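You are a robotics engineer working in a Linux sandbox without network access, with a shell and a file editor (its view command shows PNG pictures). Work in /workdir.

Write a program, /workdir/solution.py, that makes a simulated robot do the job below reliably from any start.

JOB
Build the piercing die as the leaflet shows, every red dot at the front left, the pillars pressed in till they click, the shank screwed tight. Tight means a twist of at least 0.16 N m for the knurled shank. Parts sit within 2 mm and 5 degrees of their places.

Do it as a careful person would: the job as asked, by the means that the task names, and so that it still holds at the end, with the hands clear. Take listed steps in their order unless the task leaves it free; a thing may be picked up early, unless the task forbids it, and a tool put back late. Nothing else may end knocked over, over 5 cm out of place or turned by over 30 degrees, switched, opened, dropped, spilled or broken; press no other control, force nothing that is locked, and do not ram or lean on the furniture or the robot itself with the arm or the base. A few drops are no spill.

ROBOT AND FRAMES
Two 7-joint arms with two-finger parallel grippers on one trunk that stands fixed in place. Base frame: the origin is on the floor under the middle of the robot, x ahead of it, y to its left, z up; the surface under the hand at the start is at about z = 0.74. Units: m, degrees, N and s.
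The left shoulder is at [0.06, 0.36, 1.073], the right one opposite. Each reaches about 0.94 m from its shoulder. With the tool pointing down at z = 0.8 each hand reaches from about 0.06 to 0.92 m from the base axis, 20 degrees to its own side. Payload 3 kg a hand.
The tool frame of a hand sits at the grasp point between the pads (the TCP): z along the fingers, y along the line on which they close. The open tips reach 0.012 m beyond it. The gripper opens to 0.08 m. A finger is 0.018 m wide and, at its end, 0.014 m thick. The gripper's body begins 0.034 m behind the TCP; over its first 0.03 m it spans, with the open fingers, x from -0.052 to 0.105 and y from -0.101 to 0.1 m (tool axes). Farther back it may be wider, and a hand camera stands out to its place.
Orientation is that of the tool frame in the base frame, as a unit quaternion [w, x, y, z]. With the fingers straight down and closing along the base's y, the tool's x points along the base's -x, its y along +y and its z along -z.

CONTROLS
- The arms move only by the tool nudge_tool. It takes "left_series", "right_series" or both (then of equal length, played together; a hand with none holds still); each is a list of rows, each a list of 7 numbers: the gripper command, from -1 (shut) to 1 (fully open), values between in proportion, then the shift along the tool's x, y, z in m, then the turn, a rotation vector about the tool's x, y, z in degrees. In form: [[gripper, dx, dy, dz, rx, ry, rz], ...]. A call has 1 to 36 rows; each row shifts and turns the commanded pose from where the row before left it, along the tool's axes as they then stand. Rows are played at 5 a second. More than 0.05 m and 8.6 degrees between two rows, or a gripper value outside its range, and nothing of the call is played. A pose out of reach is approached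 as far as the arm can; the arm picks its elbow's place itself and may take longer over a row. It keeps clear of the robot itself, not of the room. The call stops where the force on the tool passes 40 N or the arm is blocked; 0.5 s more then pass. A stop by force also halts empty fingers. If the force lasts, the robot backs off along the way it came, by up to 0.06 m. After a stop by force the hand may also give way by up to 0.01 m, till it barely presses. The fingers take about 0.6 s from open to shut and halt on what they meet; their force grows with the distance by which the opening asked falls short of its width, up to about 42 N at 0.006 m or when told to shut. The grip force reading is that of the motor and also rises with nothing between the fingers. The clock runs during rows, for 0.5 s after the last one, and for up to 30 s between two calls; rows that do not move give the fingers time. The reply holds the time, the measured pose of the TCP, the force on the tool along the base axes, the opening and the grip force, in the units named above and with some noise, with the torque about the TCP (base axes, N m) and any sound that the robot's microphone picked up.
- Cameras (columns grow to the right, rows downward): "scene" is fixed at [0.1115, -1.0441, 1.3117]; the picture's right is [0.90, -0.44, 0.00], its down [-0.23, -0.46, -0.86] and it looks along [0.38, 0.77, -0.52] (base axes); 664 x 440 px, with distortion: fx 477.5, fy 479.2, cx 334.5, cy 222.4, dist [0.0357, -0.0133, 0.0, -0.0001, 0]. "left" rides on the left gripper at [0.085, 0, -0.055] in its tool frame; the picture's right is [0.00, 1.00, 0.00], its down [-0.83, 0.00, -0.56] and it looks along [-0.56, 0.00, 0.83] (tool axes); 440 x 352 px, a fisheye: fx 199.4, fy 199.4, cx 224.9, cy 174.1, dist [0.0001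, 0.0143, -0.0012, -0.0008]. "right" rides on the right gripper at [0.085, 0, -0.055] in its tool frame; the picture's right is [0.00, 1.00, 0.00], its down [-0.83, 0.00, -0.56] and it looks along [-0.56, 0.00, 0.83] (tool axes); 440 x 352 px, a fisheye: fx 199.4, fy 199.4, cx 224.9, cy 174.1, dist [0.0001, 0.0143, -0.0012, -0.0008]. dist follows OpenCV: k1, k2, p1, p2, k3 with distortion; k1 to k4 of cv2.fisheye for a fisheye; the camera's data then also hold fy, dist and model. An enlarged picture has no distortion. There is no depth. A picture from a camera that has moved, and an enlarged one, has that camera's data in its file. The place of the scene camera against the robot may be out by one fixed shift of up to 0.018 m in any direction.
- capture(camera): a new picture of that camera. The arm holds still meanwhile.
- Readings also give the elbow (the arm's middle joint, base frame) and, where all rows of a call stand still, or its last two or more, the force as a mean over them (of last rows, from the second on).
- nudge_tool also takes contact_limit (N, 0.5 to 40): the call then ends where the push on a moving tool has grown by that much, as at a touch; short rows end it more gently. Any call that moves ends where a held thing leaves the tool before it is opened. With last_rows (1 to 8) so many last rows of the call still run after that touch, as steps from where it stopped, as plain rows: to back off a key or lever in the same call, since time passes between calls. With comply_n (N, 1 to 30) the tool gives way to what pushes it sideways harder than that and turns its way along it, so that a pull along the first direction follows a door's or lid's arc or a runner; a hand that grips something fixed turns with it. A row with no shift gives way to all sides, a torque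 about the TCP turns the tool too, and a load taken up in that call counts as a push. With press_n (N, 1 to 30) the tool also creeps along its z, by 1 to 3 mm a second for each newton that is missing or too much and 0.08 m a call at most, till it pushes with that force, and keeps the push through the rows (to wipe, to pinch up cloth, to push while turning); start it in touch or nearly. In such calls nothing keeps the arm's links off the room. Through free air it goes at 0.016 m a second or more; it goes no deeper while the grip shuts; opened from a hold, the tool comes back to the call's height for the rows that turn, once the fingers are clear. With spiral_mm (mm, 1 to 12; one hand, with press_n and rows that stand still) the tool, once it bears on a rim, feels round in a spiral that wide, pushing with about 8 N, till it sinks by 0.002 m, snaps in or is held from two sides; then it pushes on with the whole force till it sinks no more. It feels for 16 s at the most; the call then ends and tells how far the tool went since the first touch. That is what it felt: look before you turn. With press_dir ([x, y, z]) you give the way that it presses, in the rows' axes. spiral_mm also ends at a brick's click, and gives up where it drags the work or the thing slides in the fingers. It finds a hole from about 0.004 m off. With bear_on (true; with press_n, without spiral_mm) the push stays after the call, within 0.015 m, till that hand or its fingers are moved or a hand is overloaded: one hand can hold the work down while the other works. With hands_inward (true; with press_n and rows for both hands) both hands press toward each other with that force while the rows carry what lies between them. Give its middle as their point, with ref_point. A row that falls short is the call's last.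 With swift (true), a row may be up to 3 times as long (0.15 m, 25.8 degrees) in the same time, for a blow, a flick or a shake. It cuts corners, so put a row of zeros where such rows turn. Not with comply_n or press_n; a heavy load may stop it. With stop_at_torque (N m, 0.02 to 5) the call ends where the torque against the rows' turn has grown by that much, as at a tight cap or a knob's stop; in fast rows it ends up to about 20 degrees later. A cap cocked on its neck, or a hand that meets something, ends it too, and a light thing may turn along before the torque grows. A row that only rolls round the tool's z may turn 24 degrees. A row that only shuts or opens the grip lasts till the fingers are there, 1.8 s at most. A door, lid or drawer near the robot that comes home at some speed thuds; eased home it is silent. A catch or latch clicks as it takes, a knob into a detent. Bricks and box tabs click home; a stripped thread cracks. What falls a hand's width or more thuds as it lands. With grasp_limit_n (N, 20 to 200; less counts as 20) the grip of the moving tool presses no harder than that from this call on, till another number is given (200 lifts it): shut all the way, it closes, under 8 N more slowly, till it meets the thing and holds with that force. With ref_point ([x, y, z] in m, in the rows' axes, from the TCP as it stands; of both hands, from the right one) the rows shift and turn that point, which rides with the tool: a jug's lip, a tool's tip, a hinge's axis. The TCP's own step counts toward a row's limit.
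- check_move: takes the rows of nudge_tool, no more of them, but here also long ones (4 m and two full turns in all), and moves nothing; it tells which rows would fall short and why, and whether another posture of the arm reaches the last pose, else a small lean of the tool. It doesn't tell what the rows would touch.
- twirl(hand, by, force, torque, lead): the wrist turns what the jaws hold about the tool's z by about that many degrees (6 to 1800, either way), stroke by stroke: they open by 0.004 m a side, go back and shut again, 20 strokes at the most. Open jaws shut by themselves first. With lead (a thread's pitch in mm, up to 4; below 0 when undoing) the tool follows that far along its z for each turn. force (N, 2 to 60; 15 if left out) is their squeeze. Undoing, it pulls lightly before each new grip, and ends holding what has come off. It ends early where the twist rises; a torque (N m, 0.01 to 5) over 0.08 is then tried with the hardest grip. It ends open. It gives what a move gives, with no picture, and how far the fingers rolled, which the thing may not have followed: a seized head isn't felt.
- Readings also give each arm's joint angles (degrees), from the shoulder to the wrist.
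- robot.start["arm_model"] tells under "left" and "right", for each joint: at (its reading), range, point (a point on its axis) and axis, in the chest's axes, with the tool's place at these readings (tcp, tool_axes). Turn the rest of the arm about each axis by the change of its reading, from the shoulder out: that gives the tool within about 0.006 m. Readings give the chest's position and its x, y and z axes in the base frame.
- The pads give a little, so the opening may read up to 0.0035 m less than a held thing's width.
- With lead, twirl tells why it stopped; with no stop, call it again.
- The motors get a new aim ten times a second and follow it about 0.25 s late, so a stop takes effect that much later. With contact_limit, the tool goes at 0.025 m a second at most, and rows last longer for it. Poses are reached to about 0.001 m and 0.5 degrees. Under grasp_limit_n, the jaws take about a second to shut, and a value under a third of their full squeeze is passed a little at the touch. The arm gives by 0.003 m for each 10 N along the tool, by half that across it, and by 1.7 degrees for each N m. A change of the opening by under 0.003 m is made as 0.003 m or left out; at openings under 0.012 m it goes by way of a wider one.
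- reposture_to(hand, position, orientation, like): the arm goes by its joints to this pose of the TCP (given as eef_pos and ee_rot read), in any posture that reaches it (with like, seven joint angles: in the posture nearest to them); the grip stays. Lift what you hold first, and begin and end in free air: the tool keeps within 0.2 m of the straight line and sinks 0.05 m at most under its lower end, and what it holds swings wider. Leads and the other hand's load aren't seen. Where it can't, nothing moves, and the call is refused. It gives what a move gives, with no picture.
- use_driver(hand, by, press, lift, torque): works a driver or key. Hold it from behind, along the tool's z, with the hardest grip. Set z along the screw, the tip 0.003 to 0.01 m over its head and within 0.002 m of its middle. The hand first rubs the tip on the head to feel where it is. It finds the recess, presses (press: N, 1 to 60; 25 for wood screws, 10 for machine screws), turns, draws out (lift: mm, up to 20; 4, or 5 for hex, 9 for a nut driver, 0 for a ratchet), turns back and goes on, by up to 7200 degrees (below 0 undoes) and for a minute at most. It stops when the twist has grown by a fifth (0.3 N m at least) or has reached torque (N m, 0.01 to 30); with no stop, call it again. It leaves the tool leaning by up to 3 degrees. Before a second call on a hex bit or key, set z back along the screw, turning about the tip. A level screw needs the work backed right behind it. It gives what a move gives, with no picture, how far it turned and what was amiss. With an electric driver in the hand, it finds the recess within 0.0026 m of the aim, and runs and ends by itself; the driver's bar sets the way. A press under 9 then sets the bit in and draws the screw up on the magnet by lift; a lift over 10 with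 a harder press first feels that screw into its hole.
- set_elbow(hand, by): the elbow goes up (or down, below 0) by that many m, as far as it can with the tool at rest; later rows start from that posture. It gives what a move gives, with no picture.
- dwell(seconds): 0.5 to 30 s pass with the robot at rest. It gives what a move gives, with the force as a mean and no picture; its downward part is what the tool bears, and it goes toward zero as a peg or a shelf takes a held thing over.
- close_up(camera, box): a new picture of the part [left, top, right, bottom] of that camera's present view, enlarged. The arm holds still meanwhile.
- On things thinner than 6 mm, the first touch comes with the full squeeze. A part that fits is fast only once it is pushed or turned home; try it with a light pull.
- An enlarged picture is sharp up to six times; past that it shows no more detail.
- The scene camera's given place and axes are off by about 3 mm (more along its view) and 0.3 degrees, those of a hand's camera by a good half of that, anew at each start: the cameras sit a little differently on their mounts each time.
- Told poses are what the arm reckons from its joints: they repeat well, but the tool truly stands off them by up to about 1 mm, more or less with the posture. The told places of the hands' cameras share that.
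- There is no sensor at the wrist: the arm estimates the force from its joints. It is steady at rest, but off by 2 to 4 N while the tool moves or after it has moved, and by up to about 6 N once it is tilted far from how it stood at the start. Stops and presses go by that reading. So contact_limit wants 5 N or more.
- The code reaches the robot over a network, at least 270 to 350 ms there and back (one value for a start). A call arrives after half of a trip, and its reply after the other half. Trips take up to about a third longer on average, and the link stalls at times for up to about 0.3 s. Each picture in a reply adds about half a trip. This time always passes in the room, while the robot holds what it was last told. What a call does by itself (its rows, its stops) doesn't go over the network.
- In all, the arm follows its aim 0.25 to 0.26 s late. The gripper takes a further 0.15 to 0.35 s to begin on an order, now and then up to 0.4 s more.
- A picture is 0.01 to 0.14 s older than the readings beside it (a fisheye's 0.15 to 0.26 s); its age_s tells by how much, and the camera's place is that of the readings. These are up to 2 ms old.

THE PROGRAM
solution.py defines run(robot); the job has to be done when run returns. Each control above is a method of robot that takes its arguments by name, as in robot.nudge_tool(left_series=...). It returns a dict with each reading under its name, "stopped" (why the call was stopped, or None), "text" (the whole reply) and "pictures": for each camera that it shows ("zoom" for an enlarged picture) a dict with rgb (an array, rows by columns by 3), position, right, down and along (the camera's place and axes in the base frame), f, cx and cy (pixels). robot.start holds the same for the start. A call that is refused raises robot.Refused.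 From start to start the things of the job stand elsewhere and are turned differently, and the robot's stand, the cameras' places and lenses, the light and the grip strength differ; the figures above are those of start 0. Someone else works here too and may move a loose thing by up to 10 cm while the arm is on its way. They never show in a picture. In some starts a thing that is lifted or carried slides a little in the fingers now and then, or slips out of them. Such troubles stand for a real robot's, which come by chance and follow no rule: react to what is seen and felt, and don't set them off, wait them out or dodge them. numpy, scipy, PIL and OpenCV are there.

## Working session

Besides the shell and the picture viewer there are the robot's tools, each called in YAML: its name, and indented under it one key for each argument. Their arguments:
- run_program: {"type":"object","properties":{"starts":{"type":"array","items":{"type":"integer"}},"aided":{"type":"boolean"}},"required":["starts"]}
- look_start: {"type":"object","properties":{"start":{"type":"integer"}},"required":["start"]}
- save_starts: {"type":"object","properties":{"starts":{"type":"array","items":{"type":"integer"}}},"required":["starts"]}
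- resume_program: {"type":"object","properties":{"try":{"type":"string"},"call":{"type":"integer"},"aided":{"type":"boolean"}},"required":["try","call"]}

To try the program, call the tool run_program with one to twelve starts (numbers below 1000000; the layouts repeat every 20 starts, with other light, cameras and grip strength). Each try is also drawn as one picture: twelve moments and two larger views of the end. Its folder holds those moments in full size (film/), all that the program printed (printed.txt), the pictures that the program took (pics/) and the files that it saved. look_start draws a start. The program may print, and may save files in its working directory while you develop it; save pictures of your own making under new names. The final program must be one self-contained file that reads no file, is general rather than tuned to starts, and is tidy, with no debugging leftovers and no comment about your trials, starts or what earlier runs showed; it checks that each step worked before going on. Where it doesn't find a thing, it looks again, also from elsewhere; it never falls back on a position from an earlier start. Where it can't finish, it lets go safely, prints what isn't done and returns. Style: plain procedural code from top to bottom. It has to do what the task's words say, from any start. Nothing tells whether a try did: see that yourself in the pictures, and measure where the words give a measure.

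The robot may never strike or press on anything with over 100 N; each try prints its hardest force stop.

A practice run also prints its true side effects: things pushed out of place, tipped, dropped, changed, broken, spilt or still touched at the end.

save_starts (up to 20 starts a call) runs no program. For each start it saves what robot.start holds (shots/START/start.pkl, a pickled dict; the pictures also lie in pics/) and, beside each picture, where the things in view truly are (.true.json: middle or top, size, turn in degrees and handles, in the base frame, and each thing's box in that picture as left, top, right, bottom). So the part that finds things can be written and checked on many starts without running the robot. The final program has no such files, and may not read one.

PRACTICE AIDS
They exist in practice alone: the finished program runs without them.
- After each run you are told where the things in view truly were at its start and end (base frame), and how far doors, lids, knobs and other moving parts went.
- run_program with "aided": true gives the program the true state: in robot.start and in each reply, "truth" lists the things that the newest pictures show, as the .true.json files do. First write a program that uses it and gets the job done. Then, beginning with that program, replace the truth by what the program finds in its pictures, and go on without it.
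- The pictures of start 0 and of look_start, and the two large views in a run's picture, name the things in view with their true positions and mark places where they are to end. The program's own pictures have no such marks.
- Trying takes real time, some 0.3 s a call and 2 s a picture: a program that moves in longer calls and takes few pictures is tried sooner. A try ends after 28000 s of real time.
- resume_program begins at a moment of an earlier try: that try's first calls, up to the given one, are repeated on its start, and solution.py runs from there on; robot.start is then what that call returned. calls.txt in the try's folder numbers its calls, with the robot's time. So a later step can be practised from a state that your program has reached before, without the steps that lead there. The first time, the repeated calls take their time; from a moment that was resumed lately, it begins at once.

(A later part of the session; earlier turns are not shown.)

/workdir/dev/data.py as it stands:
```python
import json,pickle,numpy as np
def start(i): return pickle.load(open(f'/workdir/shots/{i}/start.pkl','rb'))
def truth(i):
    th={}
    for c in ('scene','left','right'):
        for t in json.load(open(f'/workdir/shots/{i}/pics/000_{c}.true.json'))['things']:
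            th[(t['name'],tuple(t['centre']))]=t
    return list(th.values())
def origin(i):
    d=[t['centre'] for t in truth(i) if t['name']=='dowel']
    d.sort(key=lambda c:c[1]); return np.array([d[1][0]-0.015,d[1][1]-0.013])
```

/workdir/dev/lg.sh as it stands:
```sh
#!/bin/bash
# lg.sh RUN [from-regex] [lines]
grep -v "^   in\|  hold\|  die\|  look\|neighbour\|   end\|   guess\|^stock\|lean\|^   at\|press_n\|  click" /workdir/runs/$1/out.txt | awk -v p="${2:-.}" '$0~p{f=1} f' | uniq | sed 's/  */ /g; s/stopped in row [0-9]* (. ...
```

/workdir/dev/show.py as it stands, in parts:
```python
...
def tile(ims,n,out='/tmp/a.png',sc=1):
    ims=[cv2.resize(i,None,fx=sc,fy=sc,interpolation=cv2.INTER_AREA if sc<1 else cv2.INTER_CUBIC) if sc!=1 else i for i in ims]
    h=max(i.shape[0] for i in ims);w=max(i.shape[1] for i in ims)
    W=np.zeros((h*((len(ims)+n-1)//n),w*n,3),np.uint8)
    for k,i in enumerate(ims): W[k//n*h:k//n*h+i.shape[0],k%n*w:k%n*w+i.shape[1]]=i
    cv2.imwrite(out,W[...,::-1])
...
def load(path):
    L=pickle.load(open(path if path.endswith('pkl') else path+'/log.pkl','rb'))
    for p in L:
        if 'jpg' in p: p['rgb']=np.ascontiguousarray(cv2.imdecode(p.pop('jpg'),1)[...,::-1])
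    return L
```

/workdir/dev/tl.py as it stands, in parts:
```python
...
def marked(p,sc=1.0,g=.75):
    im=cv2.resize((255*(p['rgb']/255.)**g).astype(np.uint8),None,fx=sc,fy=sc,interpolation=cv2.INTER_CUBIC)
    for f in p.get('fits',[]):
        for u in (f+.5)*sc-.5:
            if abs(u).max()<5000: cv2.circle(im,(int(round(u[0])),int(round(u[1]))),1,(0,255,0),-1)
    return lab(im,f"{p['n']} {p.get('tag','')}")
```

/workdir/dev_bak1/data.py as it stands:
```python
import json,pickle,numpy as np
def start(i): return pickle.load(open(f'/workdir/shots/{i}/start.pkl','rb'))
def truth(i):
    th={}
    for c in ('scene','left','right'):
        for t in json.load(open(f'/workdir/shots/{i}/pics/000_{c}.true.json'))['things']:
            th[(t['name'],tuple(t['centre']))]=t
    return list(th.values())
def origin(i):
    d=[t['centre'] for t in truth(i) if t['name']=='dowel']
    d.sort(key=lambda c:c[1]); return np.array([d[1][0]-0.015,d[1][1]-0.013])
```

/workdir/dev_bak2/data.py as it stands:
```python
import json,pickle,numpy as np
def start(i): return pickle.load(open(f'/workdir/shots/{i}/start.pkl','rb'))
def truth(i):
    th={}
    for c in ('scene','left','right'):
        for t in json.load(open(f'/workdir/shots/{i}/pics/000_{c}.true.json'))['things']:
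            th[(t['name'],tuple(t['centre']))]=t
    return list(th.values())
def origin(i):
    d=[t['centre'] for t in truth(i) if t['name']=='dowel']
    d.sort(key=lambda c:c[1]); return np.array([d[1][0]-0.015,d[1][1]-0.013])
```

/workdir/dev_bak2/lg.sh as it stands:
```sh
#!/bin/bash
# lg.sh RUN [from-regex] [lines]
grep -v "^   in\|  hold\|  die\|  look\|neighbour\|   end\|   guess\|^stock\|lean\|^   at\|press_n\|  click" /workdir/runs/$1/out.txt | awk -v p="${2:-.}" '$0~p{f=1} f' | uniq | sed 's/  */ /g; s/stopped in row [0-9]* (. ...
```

run_program:
  starts: [200,210,212,214,215,216]

```text
start 200: the program ran to its end; ended at 5577 s after 2903 calls; force stops 1, the hardest at 40 N; side effects: none; picture: runs/026_start200/film.png
truly, at the start (base frame, m): dowel middle [0.565, 0.013, 0.775], turned -90.0 degrees; stop collar middle [0.423, 0.256, 0.755], turned 135.0 degrees; pillar spring middle [0.63, -0.477, 0.756], turned -127.0 degrees; dowel middle [0.565, -0.033, 0.775], turned -90.0 degrees; stop collar middle [0.392, -0.059, 0.755], turned 1.0 degrees; pillar spring middle [0.43, -0.678, 0.756], turned 24.0 degrees; small die button middle [0.387, -0.338, 0.753], turned -46.0 degrees; small punch middle [0.598, -0.692, 0.768], turned -162.0 degrees; medium die button middle [0.342, -0.349, 0.753], turned 123.0 degrees; medium punch middle [0.518, -0.39, 0.768], turned 0.0 degrees; large die button middle [0.321, -0.561, 0.753], turned -2.0 degrees; large punch middle [0.322, -0.263, 0.768], turned -40.0 degrees; die block middle [0.376, -0.145, 0.748], turned -164.0 degrees; stripper plate middle [0.377, 0.058, 0.744], turned 139.0 degrees; punch plate middle [0.385, -0.494, 0.745], turned -85.0 degrees; upper die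 shoe middle [0.462, -0.488, 0.756], turned -90.0 degrees
truly, at the end (base frame, m): dowel middle [0.536, -0.285, 0.766], turned -163.0 degrees; stop collar middle [0.518, 0.117, 0.755], turned 167.0 degrees; pillar spring middle [0.63, -0.477, 0.756], turned -127.0 degrees; dowel middle [0.51, -0.195, 0.766], turned -107.0 degrees; stop collar middle [0.525, -0.315, 0.779], turned -113.0 degrees; small die button middle [0.526, -0.215, 0.777], turned -70.0 degrees; small punch middle [0.598, -0.692, 0.768], turned -162.0 degrees; medium die button middle [0.526, -0.24, 0.777], turned 75.0 degrees; medium punch middle [0.518, -0.39, 0.768], turned 0.0 degrees; large die button middle [0.525, -0.264, 0.777], turned 133.0 degrees; large punch middle [0.322, -0.263, 0.768], turned -40.0 degrees; die block middle [0.525, -0.239, 0.772], turned -90.0 degrees; stripper plate middle [0.525, -0.239, 0.799], turned -90.0 degrees; punch plate middle [0.525, -0.24, 0.808], turned -90.0 degrees; upper die shoe middle [0.462, -0.488, 0.756], turned -90.0 degrees; guide pillar middle [0.526, -0.163, 0.811], turned -105.0 degrees
Trying again, as the stripper plate did not go home.
Trying again, as the stripper plate did not go home.
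Trying again, as the spring is not where it was.
Trying again, as the spring is not where it was.
Trying again, as the spring is not where it was.
Trying again, as the spring is not where it was.
Trying again, as the spring is not where it was.
Trying again, as the spring is not where it was.
TROUBLE the spring could not be brought to its place
Trying again, as the spring is not where it was.
Trying again, as the spring is not where it was.
Trying again, as the spring is not where it was.
Trying again, as the spring is not where it was.
Trying again, as the spring is not where it was.
Trying again, as the spring is not where it was.
Trying again, as the spring is not where it was.
TROUBLE the spring could not be brought to its place
Trying again, as the punch plate is not in its place.
Trying again, as the punch plate is not in its place.
Trying again, as the punch plate is not in its place.
Trying again, as the punch plate is not in its place.
Trying again, as the punch plate is not in its place.
Trying again, as the punch plate is not in its place.
TROUBLE the punch plate could not be brought to its place
Done 5576.4

start 210: the program ran to its end; ended at 4152 s after 1996 calls; force stops 2, the hardest at 42 N; side effects: none; picture: runs/026_start210/film.png
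truly, at the start (base frame, m): dowel middle [0.665, 0.013, 0.775], turned -90.0 degrees; stop collar middle [0.551, 0.164, 0.755], turned -78.0 degrees; pillar spring middle [0.573, -0.791, 0.756], turned -131.0 degrees; dowel middle [0.665, -0.033, 0.775], turned -90.0 degrees; stop collar middle [0.615, 0.102, 0.755], turned 30.0 degrees; pillar spring middle [0.419, -0.571, 0.756], turned -145.0 degrees; small die button middle [0.538, -0.338, 0.753], turned -4.0 degrees; small punch middle [0.565, -0.606, 0.768], turned 128.0 degrees; medium die button middle [0.53, -0.187, 0.753], turned -127.0 degrees; medium punch middle [0.542, -0.265, 0.768], turned 30.0 degrees; large die button middle [0.726, -0.236, 0.753], turned -150.0 degrees; large punch middle [0.763, -0.284, 0.768], turned 32.0 degrees; die block middle [0.591, -0.038, 0.748], turned 107.0 degrees; stripper plate middle [0.483, 0.008, 0.744], turned -83.0 degrees; punch plate middle [0.444, -0.349, 0.745], turned -73.0 degrees; upper die shoe middle [0.562, -0.477, 0.756], turned -79.0 degrees
truly, at the end (base frame, m): dowel middle [0.636, -0.286, 0.766], turned -30.0 degrees; stop collar middle [0.625, -0.164, 0.779], turned -178.0 degrees; pillar spring middle [0.625, -0.164, 0.818], turned -69.0 degrees; dowel middle [0.61, -0.196, 0.766], turned 132.0 degrees; stop collar middle [0.625, -0.316, 0.779], turned -45.0 degrees; pillar spring middle [0.624, -0.316, 0.818], turned -15.0 degrees; small punch middle [0.631, -0.438, 0.746], turned 171.0 degrees; medium die button middle [0.625, -0.24, 0.777], turned -8.0 degrees; medium punch middle [0.625, -0.24, 0.825], turned -19.0 degrees; large die button middle [0.625, -0.265, 0.777], turned -3.0 degrees; large punch middle [0.625, -0.265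, 0.825], turned 91.0 degrees; die block middle [0.625, -0.24, 0.772], turned -90.0 degrees; stripper plate middle [0.625, -0.24, 0.798], turned -90.0 degrees; punch plate middle [0.625, -0.24, 0.839], turned -90.0 degrees; upper die shoe middle [0.625, -0.24, 0.86], turned -90.0 degrees; guide pillar middle [0.625, -0.316, 0.811], turned -164.0 degrees
Trying again, as the medium punch has been moved.
Trying again, as the medium punch has been moved.
Trying again, as the small punch was mistaken for the medium punch.
TROUBLE the small punch could not be brought to its place
Done 4143.2

start 212: the program ran to its end; ended at 2004 s after 1033 calls; force stops 0; side effects: none; picture: runs/026_start212/film.png
truly, at the start (base frame, m): dowel middle [0.715, 0.063, 0.775], turned -90.0 degrees; stop collar middle [0.642, -0.021, 0.755], turned -122.0 degrees; pillar spring middle [0.808, -0.643, 0.756], turned -130.0 degrees; dowel middle [0.715, 0.017, 0.775], turned -90.0 degrees; stop collar middle [0.816, 0.203, 0.755], turned 84.0 degrees; pillar spring middle [0.564, -0.27, 0.756], turned -148.0 degrees; small die button middle [0.469, -0.114, 0.753], turned -137.0 degrees; small punch middle [0.833, -0.238, 0.768], turned 8.0 degrees; medium die button middle [0.48, -0.324, 0.753], turned 54.0 degrees; medium punch middle [0.593, -0.22, 0.768], turned -89.0 degrees; large die button middle [0.794, -0.03, 0.753], turned 161.0 degrees; large punch middle [0.787, -0.466, 0.768], turned 118.0 degrees; die block middle [0.561, -0.121, 0.748], turned 102.0 degrees; stripper plate middle [0.669, 0.328, 0.744], turned -167.0 degrees; punch plate middle [0.519, -0.469, 0.745], turned -99.0 degrees; upper die shoe middle [0.613, -0.574, 0.756], turned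 -97.0 degrees
truly, at the end (base frame, m): dowel middle [0.66, -0.146, 0.766], turned -121.0 degrees; stop collar middle [0.675, -0.114, 0.779], turned -168.0 degrees; pillar spring middle [0.808, -0.643, 0.756], turned -130.0 degrees; dowel middle [0.686, -0.236, 0.766], turned 66.0 degrees; stop collar middle [0.675, -0.266, 0.779], turned 48.0 degrees; pillar spring middle [0.539, -0.226, 0.756], turned -148.0 degrees; small die button middle [0.675, -0.166, 0.777], turned 79.0 degrees; small punch middle [0.833, -0.238, 0.768], turned 8.0 degrees; medium die button middle [0.675, -0.19, 0.777], turned 116.0 degrees; medium punch middle [0.593, -0.22, 0.768], turned -89.0 degrees; large die button middle [0.675, -0.215, 0.777], turned -119.0 degrees; large punch middle [0.787, -0.466, 0.768], turned 118.0 degrees; die block middle [0.675, -0.19, 0.772], turned -90.0 degrees; stripper plate middle [0.669, 0.328, 0.744], turned -167.0 degrees; punch plate middle [0.519, -0.469, 0.745], turned -99.0 degrees; upper die shoe middle [0.613, -0.574, 0.756], turned -97.0 degrees
Trying again, as the spring has been moved.
Trying again, as the collar is not in its place.
TROUBLE the collar could not be brought to its place
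Done 2003.9

start 214: the program ran to its end; ended at 1088 s after 447 calls; force stops 0; side effects: none; picture: runs/026_start214/film.png
truly, at the start (base frame, m): dowel middle [0.665, 0.113, 0.775], turned -90.0 degrees; stop collar middle [0.446, 0.276, 0.755], turned 57.0 degrees; pillar spring middle [0.449, -0.456, 0.756], turned -84.0 degrees; dowel middle [0.665, 0.067, 0.775], turned -90.0 degrees; stop collar middle [0.586, 0.234, 0.755], turned -60.0 degrees; pillar spring middle [0.488, -0.549, 0.756], turned 98.0 degrees; small die button middle [0.744, -0.066, 0.753], turned -139.0 degrees; small punch middle [0.664, -0.587, 0.768], turned -134.0 degrees; medium die button middle [0.494, -0.449, 0.753], turned -173.0 degrees; medium punch middle [0.711, -0.556, 0.768], turned 138.0 degrees; large die button middle [0.418, -0.331, 0.753], turned 0.0 degrees; large punch middle [0.596, -0.572, 0.768], turned 34.0 degrees; die block middle [0.568, 0.127, 0.748], turned -76.0 degrees; stripper plate middle [0.459, 0.087, 0.744], turned 89.0 degrees; punch plate middle [0.486, -0.281, 0.745], turned -92.0 degrees; upper die shoe middle [0.576, -0.393, 0.756], turned -101.0 degrees
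truly, at the end (base frame, m): dowel middle [0.636, -0.186, 0.766], turned -15.0 degrees; stop collar middle [0.446, 0.276, 0.755], turned 57.0 degrees; pillar spring middle [0.449, -0.456, 0.756], turned -84.0 degrees; dowel middle [0.61, -0.096, 0.766], turned -88.0 degrees; stop collar middle [0.586, 0.234, 0.755], turned -60.0 degrees; pillar spring middle [0.488, -0.549, 0.756], turned 98.0 degrees; small die button middle [0.625, -0.117, 0.777], turned -5.0 degrees; small punch middle [0.664, -0.587, 0.768], turned -134.0 degrees; medium die button middle [0.625, -0.14, 0.777], turned -68.0 degrees; medium punch middle [0.711, -0.556, 0.768], turned 138.0 degrees; large die button middle [0.625, -0.165, 0.777], turned 90.0 degrees; large punch middle [0.596, -0.572, 0.768], turned 34.0 degrees; die block middle [0.625, -0.14, 0.772], turned -90.0 degrees; stripper plate middle [0.459, 0.087, 0.744], turned 89.0 degrees; punch plate middle [0.486, -0.281, 0.745], turned -92.0 degrees; upper die shoe middle [0.576, -0.393, 0.756], turned -101.0 degrees
Trying again, as there is no way to grip the pillar.
Trying again, as there is no way to grip the pillar.
Trying again, as there is no way to grip the pillar.
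Trying again, as there is no way to grip the pillar.
Trying again, as there is no way to grip the pillar.
Trying again, as there is no way to grip the pillar.
TROUBLE the pillar could not be brought to its place
Done 1087.9

start 215: the program ran to its end; ended at 3706 s after 1790 calls; force stops 0; side effects: none; picture: runs/026_start215/film.png
truly, at the start (base frame, m): dowel middle [0.615, 0.113, 0.775], turned -90.0 degrees; stop collar middle [0.68, 0.039, 0.755], turned 91.0 degrees; pillar spring middle [0.565, -0.627, 0.756], turned -60.0 degrees; dowel middle [0.615, 0.067, 0.775], turned -90.0 degrees; stop collar middle [0.456, 0.212, 0.755], turned -172.0 degrees; pillar spring middle [0.559, -0.292, 0.756], turned -14.0 degrees; small die button middle [0.51, 0.022, 0.753], turned 21.0 degrees; small punch middle [0.655, -0.261, 0.768], turned -7.0 degrees; medium die button middle [0.683, -0.367, 0.753], turned 119.0 degrees; medium punch middle [0.661, -0.485, 0.768], turned -170.0 degrees; large die button middle [0.669, -0.12, 0.753], turned 67.0 degrees; large punch middle [0.768, -0.501, 0.768], turned 21.0 degrees; die block middle [0.455, 0.33, 0.748], turned 23.0 degrees; stripper plate middle [0.44, 0.121, 0.744], turned 157.0 degrees; punch plate middle [0.406, -0.228, 0.745], turned 78.0 degrees; upper die shoe middle [0.515, -0.425, 0.756], turned 80.0 degrees
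truly, at the end (base frame, m): dowel middle [0.586, -0.185, 0.766], turned 39.0 degrees; stop collar middle [0.575, -0.215, 0.779], turned 0.0 degrees; pillar spring middle [0.575, -0.215, 0.818], turned 134.0 degrees; dowel middle [0.56, -0.095, 0.766], turned -105.0 degrees; stop collar middle [0.575, -0.063, 0.779], turned 158.0 degrees; pillar spring middle [0.575, -0.063, 0.818], turned -88.0 degrees; small die button middle [0.575, -0.115, 0.777], turned -61.0 degrees; small punch middle [0.576, -0.116, 0.825], turned 130.0 degrees; medium die button middle [0.575, -0.139, 0.777], turned -120.0 degrees; medium punch middle [0.576, -0.14, 0.825], turned 66.0 degrees; large die button middle [0.576, -0.164, 0.777], turned -164.0 degrees; large punch middle [0.576, -0.165, 0.825], turned 125.0 degrees; die block middle [0.575, -0.139, 0.772], turned -90.0 degrees; stripper plate middle [0.575, -0.139, 0.798], turned -90.0 degrees; punch plate middle [0.575, -0.14, 0.839], turned -90.0 degrees; upper die shoe middle [0.575, -0.139, 0.86], turned -90.0 degrees
Trying again, as the right hand was stopped on its way: it fell short.
Trying again, as the dowel is not where it was.
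Trying again, as the small button was mistaken for the medium button.
Trying again, as there is no way to grip the small button.
Trying again, as the spring is not where it was.
Trying again, as the spring is not where it was.
Trying again, as the spring is not where it was.
Trying again, as the spring is not where it was.
Trying again, as the spring is not where it was.
The right arm keeps its posture: it found no way there; nothing moved
Trying again, as the right hand was stopped on its way: it fell short.
Trying again, as the medium punch is not where it was.
Done 3696.7

start 216: the program ran to its end; ended at 2041 s after 972 calls; force stops 0; side effects: none; picture: runs/026_start216/film.png
truly, at the start (base frame, m): dowel middle [0.565, 0.163, 0.775], turned -90.0 degrees; stop collar middle [0.33, -0.046, 0.755], turned 170.0 degrees; pillar spring middle [0.375, -0.517, 0.756], turned 29.0 degrees; dowel middle [0.565, 0.117, 0.775], turned -90.0 degrees; stop collar middle [0.643, 0.077, 0.755], turned 141.0 degrees; pillar spring middle [0.442, -0.535, 0.756], turned 55.0 degrees; small die button middle [0.396, 0.11, 0.753], turned -84.0 degrees; small punch middle [0.524, -0.237, 0.768], turned 174.0 degrees; medium die button middle [0.423, -0.212, 0.753], turned -20.0 degrees; medium punch middle [0.606, -0.441, 0.768], turned -137.0 degrees; large die button middle [0.399, -0.141, 0.753], turned -7.0 degrees; large punch middle [0.62, -0.239, 0.768], turned -13.0 degrees; die block middle [0.617, 0.402, 0.748], turned 166.0 degrees; stripper plate middle [0.436, 0.256, 0.744], turned -135.0 degrees; punch plate middle [0.358, -0.378, 0.745], turned -102.0 degrees; upper die shoe middle [0.472, -0.366, 0.756], turned -85.0 degrees
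truly, at the end (base frame, m): dowel middle [0.536, -0.136, 0.766], turned -74.0 degrees; stop collar middle [0.33, -0.046, 0.755], turned 170.0 degrees; pillar spring middle [0.375, -0.517, 0.756], turned 29.0 degrees; dowel middle [0.51, -0.046, 0.766], turned -104.0 degrees; stop collar middle [0.644, 0.076, 0.755], turned 140.0 degrees; pillar spring middle [0.442, -0.535, 0.756], turned 55.0 degrees; small die button middle [0.525, -0.065, 0.777], turned -114.0 degrees; small punch middle [0.524, -0.237, 0.768], turned 174.0 degrees; medium die button middle [0.525, -0.089, 0.777], turned 89.0 degrees; medium punch middle [0.606, -0.441, 0.768], turned -137.0 degrees; large die button middle [0.525, -0.114, 0.777], turned -154.0 degrees; large punch middle [0.62, -0.239, 0.768], turned -13.0 degrees; die block middle [0.525, -0.089, 0.772], turned -90.0 degrees; stripper plate middle [0.436, 0.256, 0.744], turned -135.0 degrees; punch plate middle [0.358, -0.378, 0.745], turned -102.0 degrees; upper die shoe middle [0.472, -0.366, 0.756], turned -85.0 degrees
Trying again, as the right hand was stopped on its way: it fell short.
Trying again, as the right hand was stopped on its way: it fell short.
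TROUBLE the pillar could not be brought to its place
Done 2040.6
```

```bash
cd /workdir/dev; for r in 200 210 212 214 215 216; do echo "$r drops $(grep -c DROPPED ../runs/026_start$r/out.txt)"; done; echo; ./lg.sh 026_start214 "take pillar" 22; echo; ./lg.sh 026_start216 "take pillar" 45
```

```text
200 drops 8
210 drops 11
212 drops 6
214 drops 3
215 drops 10
216 drops 5

take pillar left cost 1.1 grip [ 0. 0. 112.] pitch -0 yaw -45 gap 36 t=620 pic 118
 reposture right [-39. -30. -0. 144. -0. 66. -39.] [-37. -30. -1. 144. -1. 66. -38.] [ 1.19 -0.04 -0.11 0.23 0.11 -0.11] 629.7 None
put ('pillar', -76, 0, 6, 24) left -30 0.0 647.3 122
 short: dth: 0.027 | left_grip_force: 0.0 | right_eef_pos: [0.3598, -0.5999, 1.0999] | right_force: [-0.3, 0.1, -0.5] | right_mean force: [-0.31, 0.21
 after pillar 0.63 [ 0.24 0.63 -0.54]
take pillar left cost 2.7 grip [ 0. 0. 112.5] pitch -16 yaw -15 gap 36 t=684 pic 128
put ('pillar', 76, 0, 6, 24) left -45 0.0 702.0 132
DROPPED pillar [684.76 106.69 782.25 0.04 0.1 -23.51]
Trying again, as DROP pillar.
 inspect [665. 224. 811.] 0.07 717.4
 inspect [892. 97. 749.] 0.84 728.1
 search pillar 0.84 [889.63 159.54 749. 68.75 69.62 -68.75]
drag pillar left [890.64 94.43 773. 37.47 139.82 -12.17] [-0.0004 0.03 0. ] 728.1
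 771.3 left {'contact_limit': 7} err [0.8 0.6 6.5] [-0.3 -0.5 -0. ] F [-1.2, 0.2, -0.6] w 0.0 q [ 8 79 17 50 -10 17 -14]  F changed by as much as was 
 inspect [893. 113. 749.] 0.86 790.1
 search pillar 0.86 [890.29 180.01 749. 68.43 69.83 -68.43]
drag pillar left [891.8 114.91 773. 37.47 139.82 -12.17] [ 0.0006 -0.03 0. ] 790.1
 832.6 left {'contact_limit': 7} err [1.6 0.6 6.4] [-0.1 -0.2 0. ] F [-1.6, 0.5, -1.4] w 0.0 q [ 7 78 17 52 -8 17 -18]  F changed by as much as was a 
 inspect [898. 97. 749.] 0.82 852.1
 search pillar 0.82 [895.97 151.55 749. 68.8 69.59 -68.8 ]
Trying again, as there is no way to grip the pillar.
 inspect [898. 98. 749.] 0.76 892.2

take pillar right cost 0.6 grip [ 0. 0. 112.] pitch -0 yaw 45 gap 36 t=750 pic 141
 reposture left [-39. -30. 0. 144. 0. 66. -39.] [-37. -30. -1. 144. -1. 66. -38.] [0.19 0.62 0.12 0. 0.11 0. ] 761.3 None
put ('pillar', -76, 0, 6, 24) right 30 0.0 783.0 145
DROPPED pillar [554.17 96.21 782.83 -0.18 -0.24 37.45]
Trying again, as DROP pillar.
 inspect [565. 217. 812.] 0.04 808.2
 inspect [580. 62. 749.] 0.2 820.6
 inspect [582. 62. 749.] 0.2 867.6
 inspect [525. -64. 789.] 0.3 890.1
 inspect [582. 63. 749.] 0.19 975.2
 inspect [525. -64. 789.] 0.22 997.6
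 inspect [420. 242. 757.] 0.21 1021.0
 inspect [390. 211. 757.] 0.17 1035.7
 inspect [ 525. -116. 789.] 0.25 1056.1
 inspect [450. 272. 757.] 0.21 1079.1
 inspect [480. 302. 757.] 0.21 1093.5
 short: right_torque: [0.12, -0.03, -0.02] | right_width: 0.0799 | right_grip_force: 0.1 | right hand out of reach, approached as far as the arm can: 
 short: | right_torque: [0.15, 0.03, -0.03] | right_width: 0.0799 | right_grip_force: 0.1 | right hand out of reach, approached as far as the arm can:
 reposture right [-39. -30. -0. 144. -0. 66. -39.] [-37. -30. -1. 144. -1. 66. -38.] [ 0.22 -0.62 -0.05 0.11 -0.11 -0.11] 1158.7 None
Trying again, as the right hand was stopped on its way: it fell short.
 inspect [565. 217. 812.] 0.04 1170.2
 inspect [581. 62. 749.] 0.2 1197.2
 inspect [480. 302. 757.] 0.22 1211.8
 inspect [450. 272. 757.] 0.18 1226.4
 inspect [420. 242. 757.] 0.2 1240.8
 inspect [390. 211. 757.] 0.21 1255.8
 inspect [582. 62. 749.] 0.21 1331.5
 inspect [480. 302. 757.] 0.2 1345.8
 inspect [450. 272. 757.] 0.23 1360.3
 inspect [420. 242. 757.] 0.23 1374.7
 inspect [390. 211. 757.] 0.22 1389.4
 reposture left [-39. -30. 0. 144. 0. 66. -39.] [-37. -30. -1. 144. -1. 66. -38.] [-0.25 0.06 0.22 -0.23 0. 0. ] 1401.0 None
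 inspect [525. -64. 789.] 0.29 1412.2
 inspect [ 525. -116. 789.] 0.27 1426.5
 short: | right_torque: [0.04, 0.05, 0.02] | right_width: 0.0799 | right_grip_force: 0.1 | right hand out of reach, approached as far as the arm can: 
 short: | right_torque: [-0.32, -0.12, 0.1] | right_width: 0.0799 | right_grip_force: 0.0 | right hand out of reach, approached as far as the arm can:
 reposture right [-39. -30. -0. 144. -0. 66. -39.] [-37. -30. -1. 144. -1. 66. -38.] [ 0.05 -1.21 -0.48 -0.11 -0.11 0.11] 1499.1 None
Trying again, as the right hand was stopped on its way: it fell short.
 inspect [565. 217. 812.] 0.04 1510.5
 inspect [582. 63. 749.] 0.2 1540.4
 inspect [584. 64. 749.] 0.21 1587.9
 inspect [525. -64. 789.] 0.24 1610.8
 inspect [ 525. -116. 789.] 0.24 1625.2
 inspect [582. 62. 749.] 0.2 1710.2
 inspect [525. -64. 789.] 0.28 1732.6
```

```bash
cd /workdir/dev; cat > ins.py <<'E'
from tl import *
# ins.py RUN t0 t1 [tagprefix] [cols] [scale] : marked pictures in a time span
L=load('/workdir/runs/'+sys.argv[1]); t0,t1=float(sys.argv[2]),float(sys.argv[3]); pre=sys.argv[4] if len(sys.argv)>4 else ''
P=[p for p in L if t0<=p['time']<=t1 and str(p.get('tag','')).startswith(pre)][:24]
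tile([marked(p,float(sys.argv[6]) if len(sys.argv)>6 else .7) for p in P],int(sys.argv[5]) if len(sys.argv)>5 else 5)
E
python3 ins.py 026_start216 800 868 '' 5 .7; grep -m2 "short:.*out of reach" ../runs/026_start216/out.txt | cut -c1-420; grep -m2 -B3 "^115[0-9]\|^114[0-9]" ../runs/026_start216/moves.txt | sed 's/  */ /g; s/ T \[[^]]*\]//' | cut -c1-200
```

```text
  short:  right_torque: [0.12, -0.03, -0.02] | right_width: 0.0799 | right_grip_force: 0.1 | right hand out of reach, approached as far as the arm can: row 4 (row 4: joint 1 at its end (1 is at the shoulder); short by 0.026 m and 0.0 degrees) | right joints allow a turn about the tool's z of: [170.0, -150.0]
  short: | right_torque: [0.15, 0.03, -0.03] | right_width: 0.0799 | right_grip_force: 0.1 | right hand out of reach, approached as far as the arm can: row 1 (row 1: joint 1 at its end (1 is at the shoulder); short by 0.011 m and 0.0 degrees) | right joints allow a turn about the tool's z of: [170.0, -150.0]
1131.5 right {} err [ 0.9 -0.5 0. ] [0.1 0.1 0.4] F [0.3, -0.3, -1.2] w 0.0799 q [-62 -25 41 137 12 72 -30] {}
1135.1 right {} err [-1.2 -0.5 -0.4] [ 0.1 -0.2 0. ] F [-0.1, -0.5, -1.0] w 0.0799 q [-48 -36 51 138 26 78 -14] {}
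1139.0 right {} err [ 0.4 0.2 -0.2] [-0.1 -0. 0.1] F [-1.8, 0.6, -0.6] w 0.0799 q [-48 -31 71 125 33 79 8] {}
1142.8 right {} err [ 0.4 -0.1 -0. ] [ 0. -0. -0.1] F [-0.5, 1.8, 0.0] w 0.0799 q [-110 -35 111 93 33 86 -5] {}
1146.4 right {} err [0.1 0.3 0.6] [ 0. -0. -0.1] F [1.0, 0.1, -0.5] w 0.0799 q [-122 -32 106 99 28 83 -22] {}
```

View /tmp/a.png

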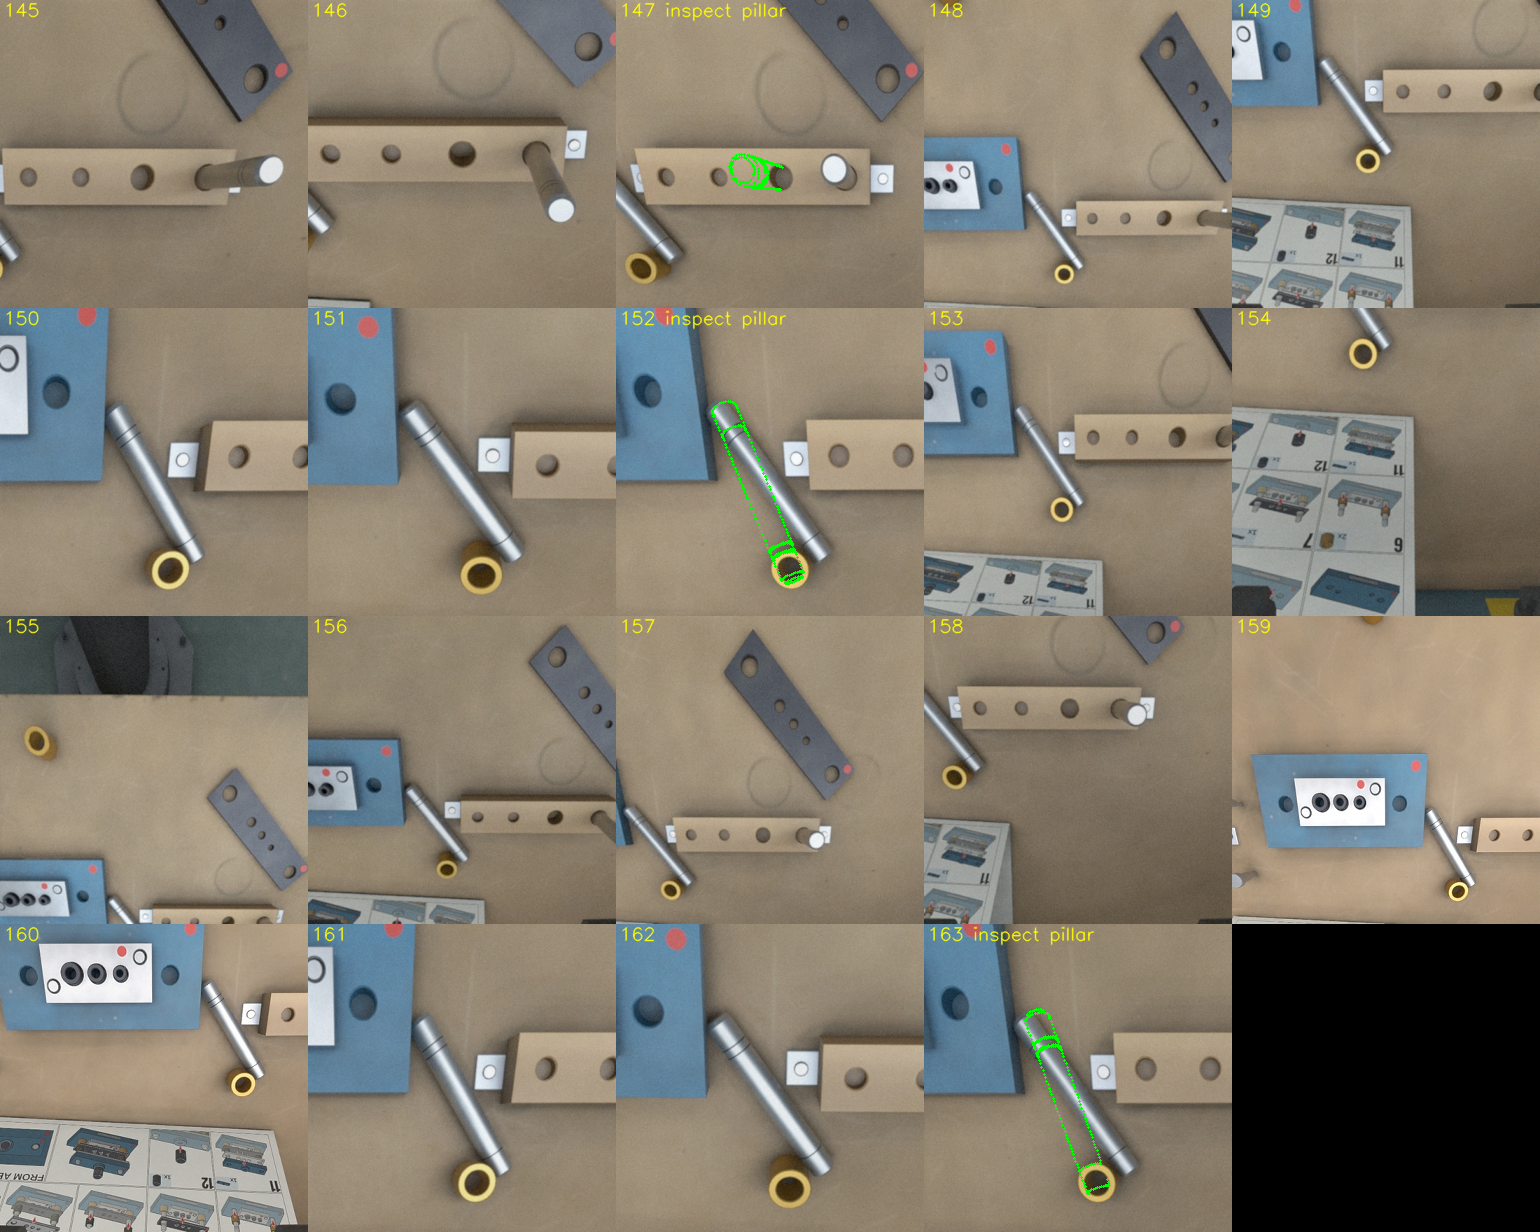

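```bash
cd /workdir/dev; ./lg.sh 026_start212 "take collar" 32 130 | grep -v reposture; echo; ./lg.sh 026_start200 "take collar" 60 130 | grep -v "reposture"
```

```text
take collar right cost 1.9 grip [ 0. 0. 22.] pitch -0 yaw 60 gap 48 t=1107 pic 193
put ('collar', -76, 0, 24, 136) right 15 0.06 1144.0 196
 after collar 0.66 [ 1. 0.58 -1.94]
take collar left cost 10.0 grip [ 0. 0. 24.2] pitch -32 yaw -75 gap 48 t=1186 pic 202
set down collar [ 543.37 -131.04 740. -0. -0. -45. ] 1239.0
DROPPED collar [700.47 13.31 788.51 1.66 3.71 -59.96]
Trying again, as DROP collar.
 inspect [749. 60. 755.] 0.67 1261.8
 search collar 0.67 [726.9 57.91 770. 0. 0. 0.39]
take collar right cost 3.4 grip [ 0. 0. 22.1] pitch -8 yaw 30 gap 48 t=1262 pic 211
put ('collar', 76, 0, 24, 136) right 15 0.056 1299.2 214
 after collar 0.21 [ 0.2 0.32 28.06]
Trying again, as the collar is not in its place.
 inspect [ 670. -267. 891.] 0.14 1358.8
 inspect [ 682. -258. 779.] 0.16 1383.0
 inspect [ 662. -273. 779.] 0.18 1393.7
 inspect [ 686. -264. 779.] 0.13 1468.1
 inspect [ 661. -263. 779.] 0.12 1478.7
 inspect [ 808. -233. 755.] 0.21 1488.0
 inspect [962. 127. 755.] 0.01 1506.5
 inspect [1005. 127. 755.] 0.01 1515.7
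 inspect [1026. 95. 755.] 0.0 1524.7
 inspect [949. 98. 755.] 0.01 1533.7
 inspect [ 684. -261. 779.] 0.1 1600.0
 inspect [ 668. -276. 779.] 0.19 1610.7
 inspect [1026. 94. 755.] 0.0 1631.5
 inspect [1008. 138. 755.] 0.01 1640.4
 inspect [951. 96. 755.] 0.01 1649.8
 inspect [968. 126. 755.] 0.01 1658.9
 inspect [1017. 119. 755.] 0.01 1668.0

take collar right cost 1.9 grip [ 0. 0. 22.] pitch -0 yaw 45 gap 48 t=1482 pic 281
put ('collar', -76, 0, 24, 136) right 30 0.06 1509.9 285
DROPPED collar [ 473.31 -114.45 884.3 0.19 -0.4 36.25]
Trying again, as DROP collar.
 inspect [ 451. -123. 755.] 0.9 1530.3
 search collar 0.9 [ 451.9 -122.5 740. 0. 0. 1.57]
take collar right cost 1.9 grip [ 0. 0. 22.] pitch -0 yaw -45 gap 48 t=1530 pic 290
put ('collar', -76, 0, 24, 136) right 30 0.06 1564.1 294
 after collar 0.33 [ 0.11 -0.25 -4.14]
take collar right cost 2.0 grip [ 0. 0. 22.] pitch -0 yaw -13 gap 48 t=1612 pic 300
put ('collar', 76, 0, 24, 136) right 0 0.06 1640.0 303
DROPPED collar [ 514.63 -263.86 896.32 0.04 -0.28 -3.55]
Trying again, as DROP collar.
 inspect [ 363. -249. 755.] 0.82 1661.0
 search collar 0.82 [ 365.07 -249.52 740. 0. 0. -0.62]
take collar right cost 4.2 grip [ 0. 0. 22.5] pitch 16 yaw 14 gap 48 t=1661 pic 308
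put ('collar', 76, 0, 24, 136) right 0 0.06 1698.1 312
 after collar 0.58 [ 0.21 -0.02 -1.11]
take stripper plate right cost 2.4 grip [22. 0. 13.] pitch -0 yaw -41 gap 68 t=1742 pic 318
put ('stripper plate', 0, 0, 54, 136) right 90 0.0 1763.9 321
DROPPED stripper plate [ 511.25 -110.8 892.95 0.21 0.09 -139.51]
Trying again, as DROP stripper plate.
 inspect [568. -38. 778.] 0.63 1787.2
 search stripper plate 0.63 [ 498.15 -91.11 766.08 20.24 -18.75 -155.9 ]
take stripper plate right cost 3.8 grip [22. 0. 14.1] pitch -8 yaw 20 gap 68 t=1787 pic 326
set down stripper plate [453.79 90.44 740. -0. -0. -90. ] 1809.9
 1819.3 right {'contact_limit': 7} err [0.4 0.4 2.9] [-0.1 -0. -0.2] F [3.2, 1.8, -2.7] w 0.0498 q [ 3 49 40 117 -54 28 -11]  F ch
take stripper plate right cost 2.3 grip [22. 0. 13.] pitch -0 yaw 90 gap 68 t=1823 pic 330
put ('stripper plate', 0, 0, 54, 136) right 90 0.0 1852.8 333
 after stripper plate 0.58 [1.18 0.55 2.31]
 1915.5 right {'contact_limit': 12} err [ 0.8 -0.7 11.8] [0.2 1. 0.5] F [-0.7, -0.3, 5.6] w 0.0 q [-11 19 23 140 -21 24 -59]  F ch
 tamp 3.8 False
 1923.8 right {'contact_limit': 12} err [ 0.3 -0.2 11.8] [0.2 0.4 0.2] F [0.8, -1.4, 5.7] w 0.0 q [-11 19 23 140 -21 24 -59]  F ch
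 tamp 3.8 False
 1931.9 right {'contact_limit': 12} err [-0.4 0.1 11.7] [0.2 0.4 0.2] F [-0.3, -1.1, 5.6] w 0.0 q [-11 19 23 140 -22 24 -59]  F ch
 tamp 3.7 False
Trying again, as the stripper plate did not go home.
take stripper plate right cost 3.5 grip [22. 0. 13.] pitch -0 yaw 90 gap 68 t=1937 pic 339
put ('stripper plate', 0, 0, 54, 136) right 90 0.0 1951.4 342
 after stripper plate 0.6 [0.92 0.48 2.35]
 2009.5 right {'contact_limit': 12} err [ 0.1 -0.8 10.7] [0.3 1. 0.4] F [1.3, -2.3, 5.4] w 0.0 q [-10 19 22 140 -22 24 -58]  F cha
 tamp 2.7 False
 2017.8 right {'contact_limit': 12} err [ 0.1 -0.6 10.5] [-0.1 0.2 0.3] F [2.0, 0.7, 5.3] w 0.0 q [-10 19 22 140 -21 24 -59]  F ch
 tamp 2.5 False
 2026.2 right {'contact_limit': 12} err [ 0.3 -0.4 10.4] [ 0. 0.2 -0.1] F [0.3, 0.6, 3.9] w 0.0 q [-10 19 22 140 -22 24 -59]  F ch
 tamp 2.4 False
Trying again, as the stripper plate did not go home.
take stripper plate right cost 3.9 grip [22. 0. 13.] pitch -0 yaw 90 gap 68 t=2031 pic 348
put ('stripper plate', 0, 0, 54, 136) right 90 0.0 2045.5 351
 after stripper plate 0.59 [1.05 0.56 2.07]
take spring right cost 1.2 grip [ 0. 0. 22.] pitch -0 yaw 61 gap 48 t=2097 pic 357
put ('spring', -76, 0, 62, 136) right 30 0.018000000000000002 2117.7 360
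DROPPED spring [518.12 43.06 786.9 0.09 0.13 45.18]
Trying again, as DROP spring.
 inspect [518. 119. 755.] 0.41 2148.7
 inspect [519. 117. 755.] 0.39 2191.0
 inspect [518. 119. 755.] 0.41 2262.1
 inspect [799. 305. 755.] 0.0 2271.3
 inspect [875. 367. 755.] 0.06 2280.1
```

```bash
cd /workdir/dev; cat > mix.py <<'E'
from tl import *
# mix.py cols scale RUN idx RUN idx ...
ims=[]
for run,idx in zip(sys.argv[3::2],sys.argv[4::2]):
    L=pickle.load(open(f'/workdir/runs/{run}/log.pkl','rb'))
    for i in eval(idx):
        p=L[i]; p['rgb']=np.ascontiguousarray(cv2.imdecode(p['jpg'],1)[...,::-1]); ims.append(marked(p,float(sys.argv[2])))
tile(ims,int(sys.argv[1]))
E
python3 mix.py 5 .7 026_start212 "range(215,220)" 026_start200 "range(290,300)"; grep -A22 "1564.1 294" ../runs/026_start200/out.txt | sed 's/  */ /g' | cut -c1-100
```

```text
put ('collar', -76, 0, 24, 136) right 30 0.06 1564.1 294
 hold 0.33 [-0.18 0. -0.16 0.09 0.14 -0. ] 0.029
 die 0.66 [-0.53 0.08 0.28 0. 0. -0.18]
 hold 0.35 [ 0.18 -0.06 -0.38 -0.05 0.03 0. ] 0.029
 die 0.65 [-0.5 -0.07 0.32 0. 0. -0.31]
 in 113.5 [0. 0. 0.] [ 0.3 0.1 113.6]
 in 112.3 [-1.5 -0.2 -0.4] [ 0.4 0.2 112.4]
 in 111.1 [-0.9 -0.7 0.3] [ 0.4 0.1 111. ]
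 in 109.9 [ 0.7 -0.9 -1.9] [ 0.3 0.1 109.8]
 in 108.7 [ 1.3 0. -1.5] [ 0.4 0.3 108.8]
 in 107.5 [1.5 0.1 1. ] [ 0.6 0.2 108.2]
 in 106.3 [ 0.5 -0.5 -0.3] [ 0.8 -0.2 106.7]
 in 105.1 [ 1.6 1.1 -0.1] [ 0.8 -0.1 105.3]
 in 99.1 [ 0.1 -0.4 -0.9] [ 0.6 -0.2 99. ]
 in 93.1 [ 0.1 0.7 -0.8] [ 0.6 -0.6 93.1]
 in 87.1 [3.7 0.7 0.1] [ 0.5 -0.2 87.6]
 in 81.1 [-0.1 0.1 0. ] [-0. -0.1 80.6]
 in 75.1 [0.7 0.3 1.3] [ 0.1 0.2 75.3]
 in 69.1 [1.7 0.1 0.1] [ 0. -0.3 68.7]
 in 63.1 [-0.6 0.4 -0.2] [ 0.1 -0.3 63. ]
 end 60.0 [-1.3 0. 0.1] [ 0.2 -0.4 60.1]
 after collar 0.33 [ 0.11 -0.25 -4.14]
take collar right cost 2.0 grip [ 0. 0. 22.] pitch -0 yaw -13 gap 48 t=1612 pic 300
```

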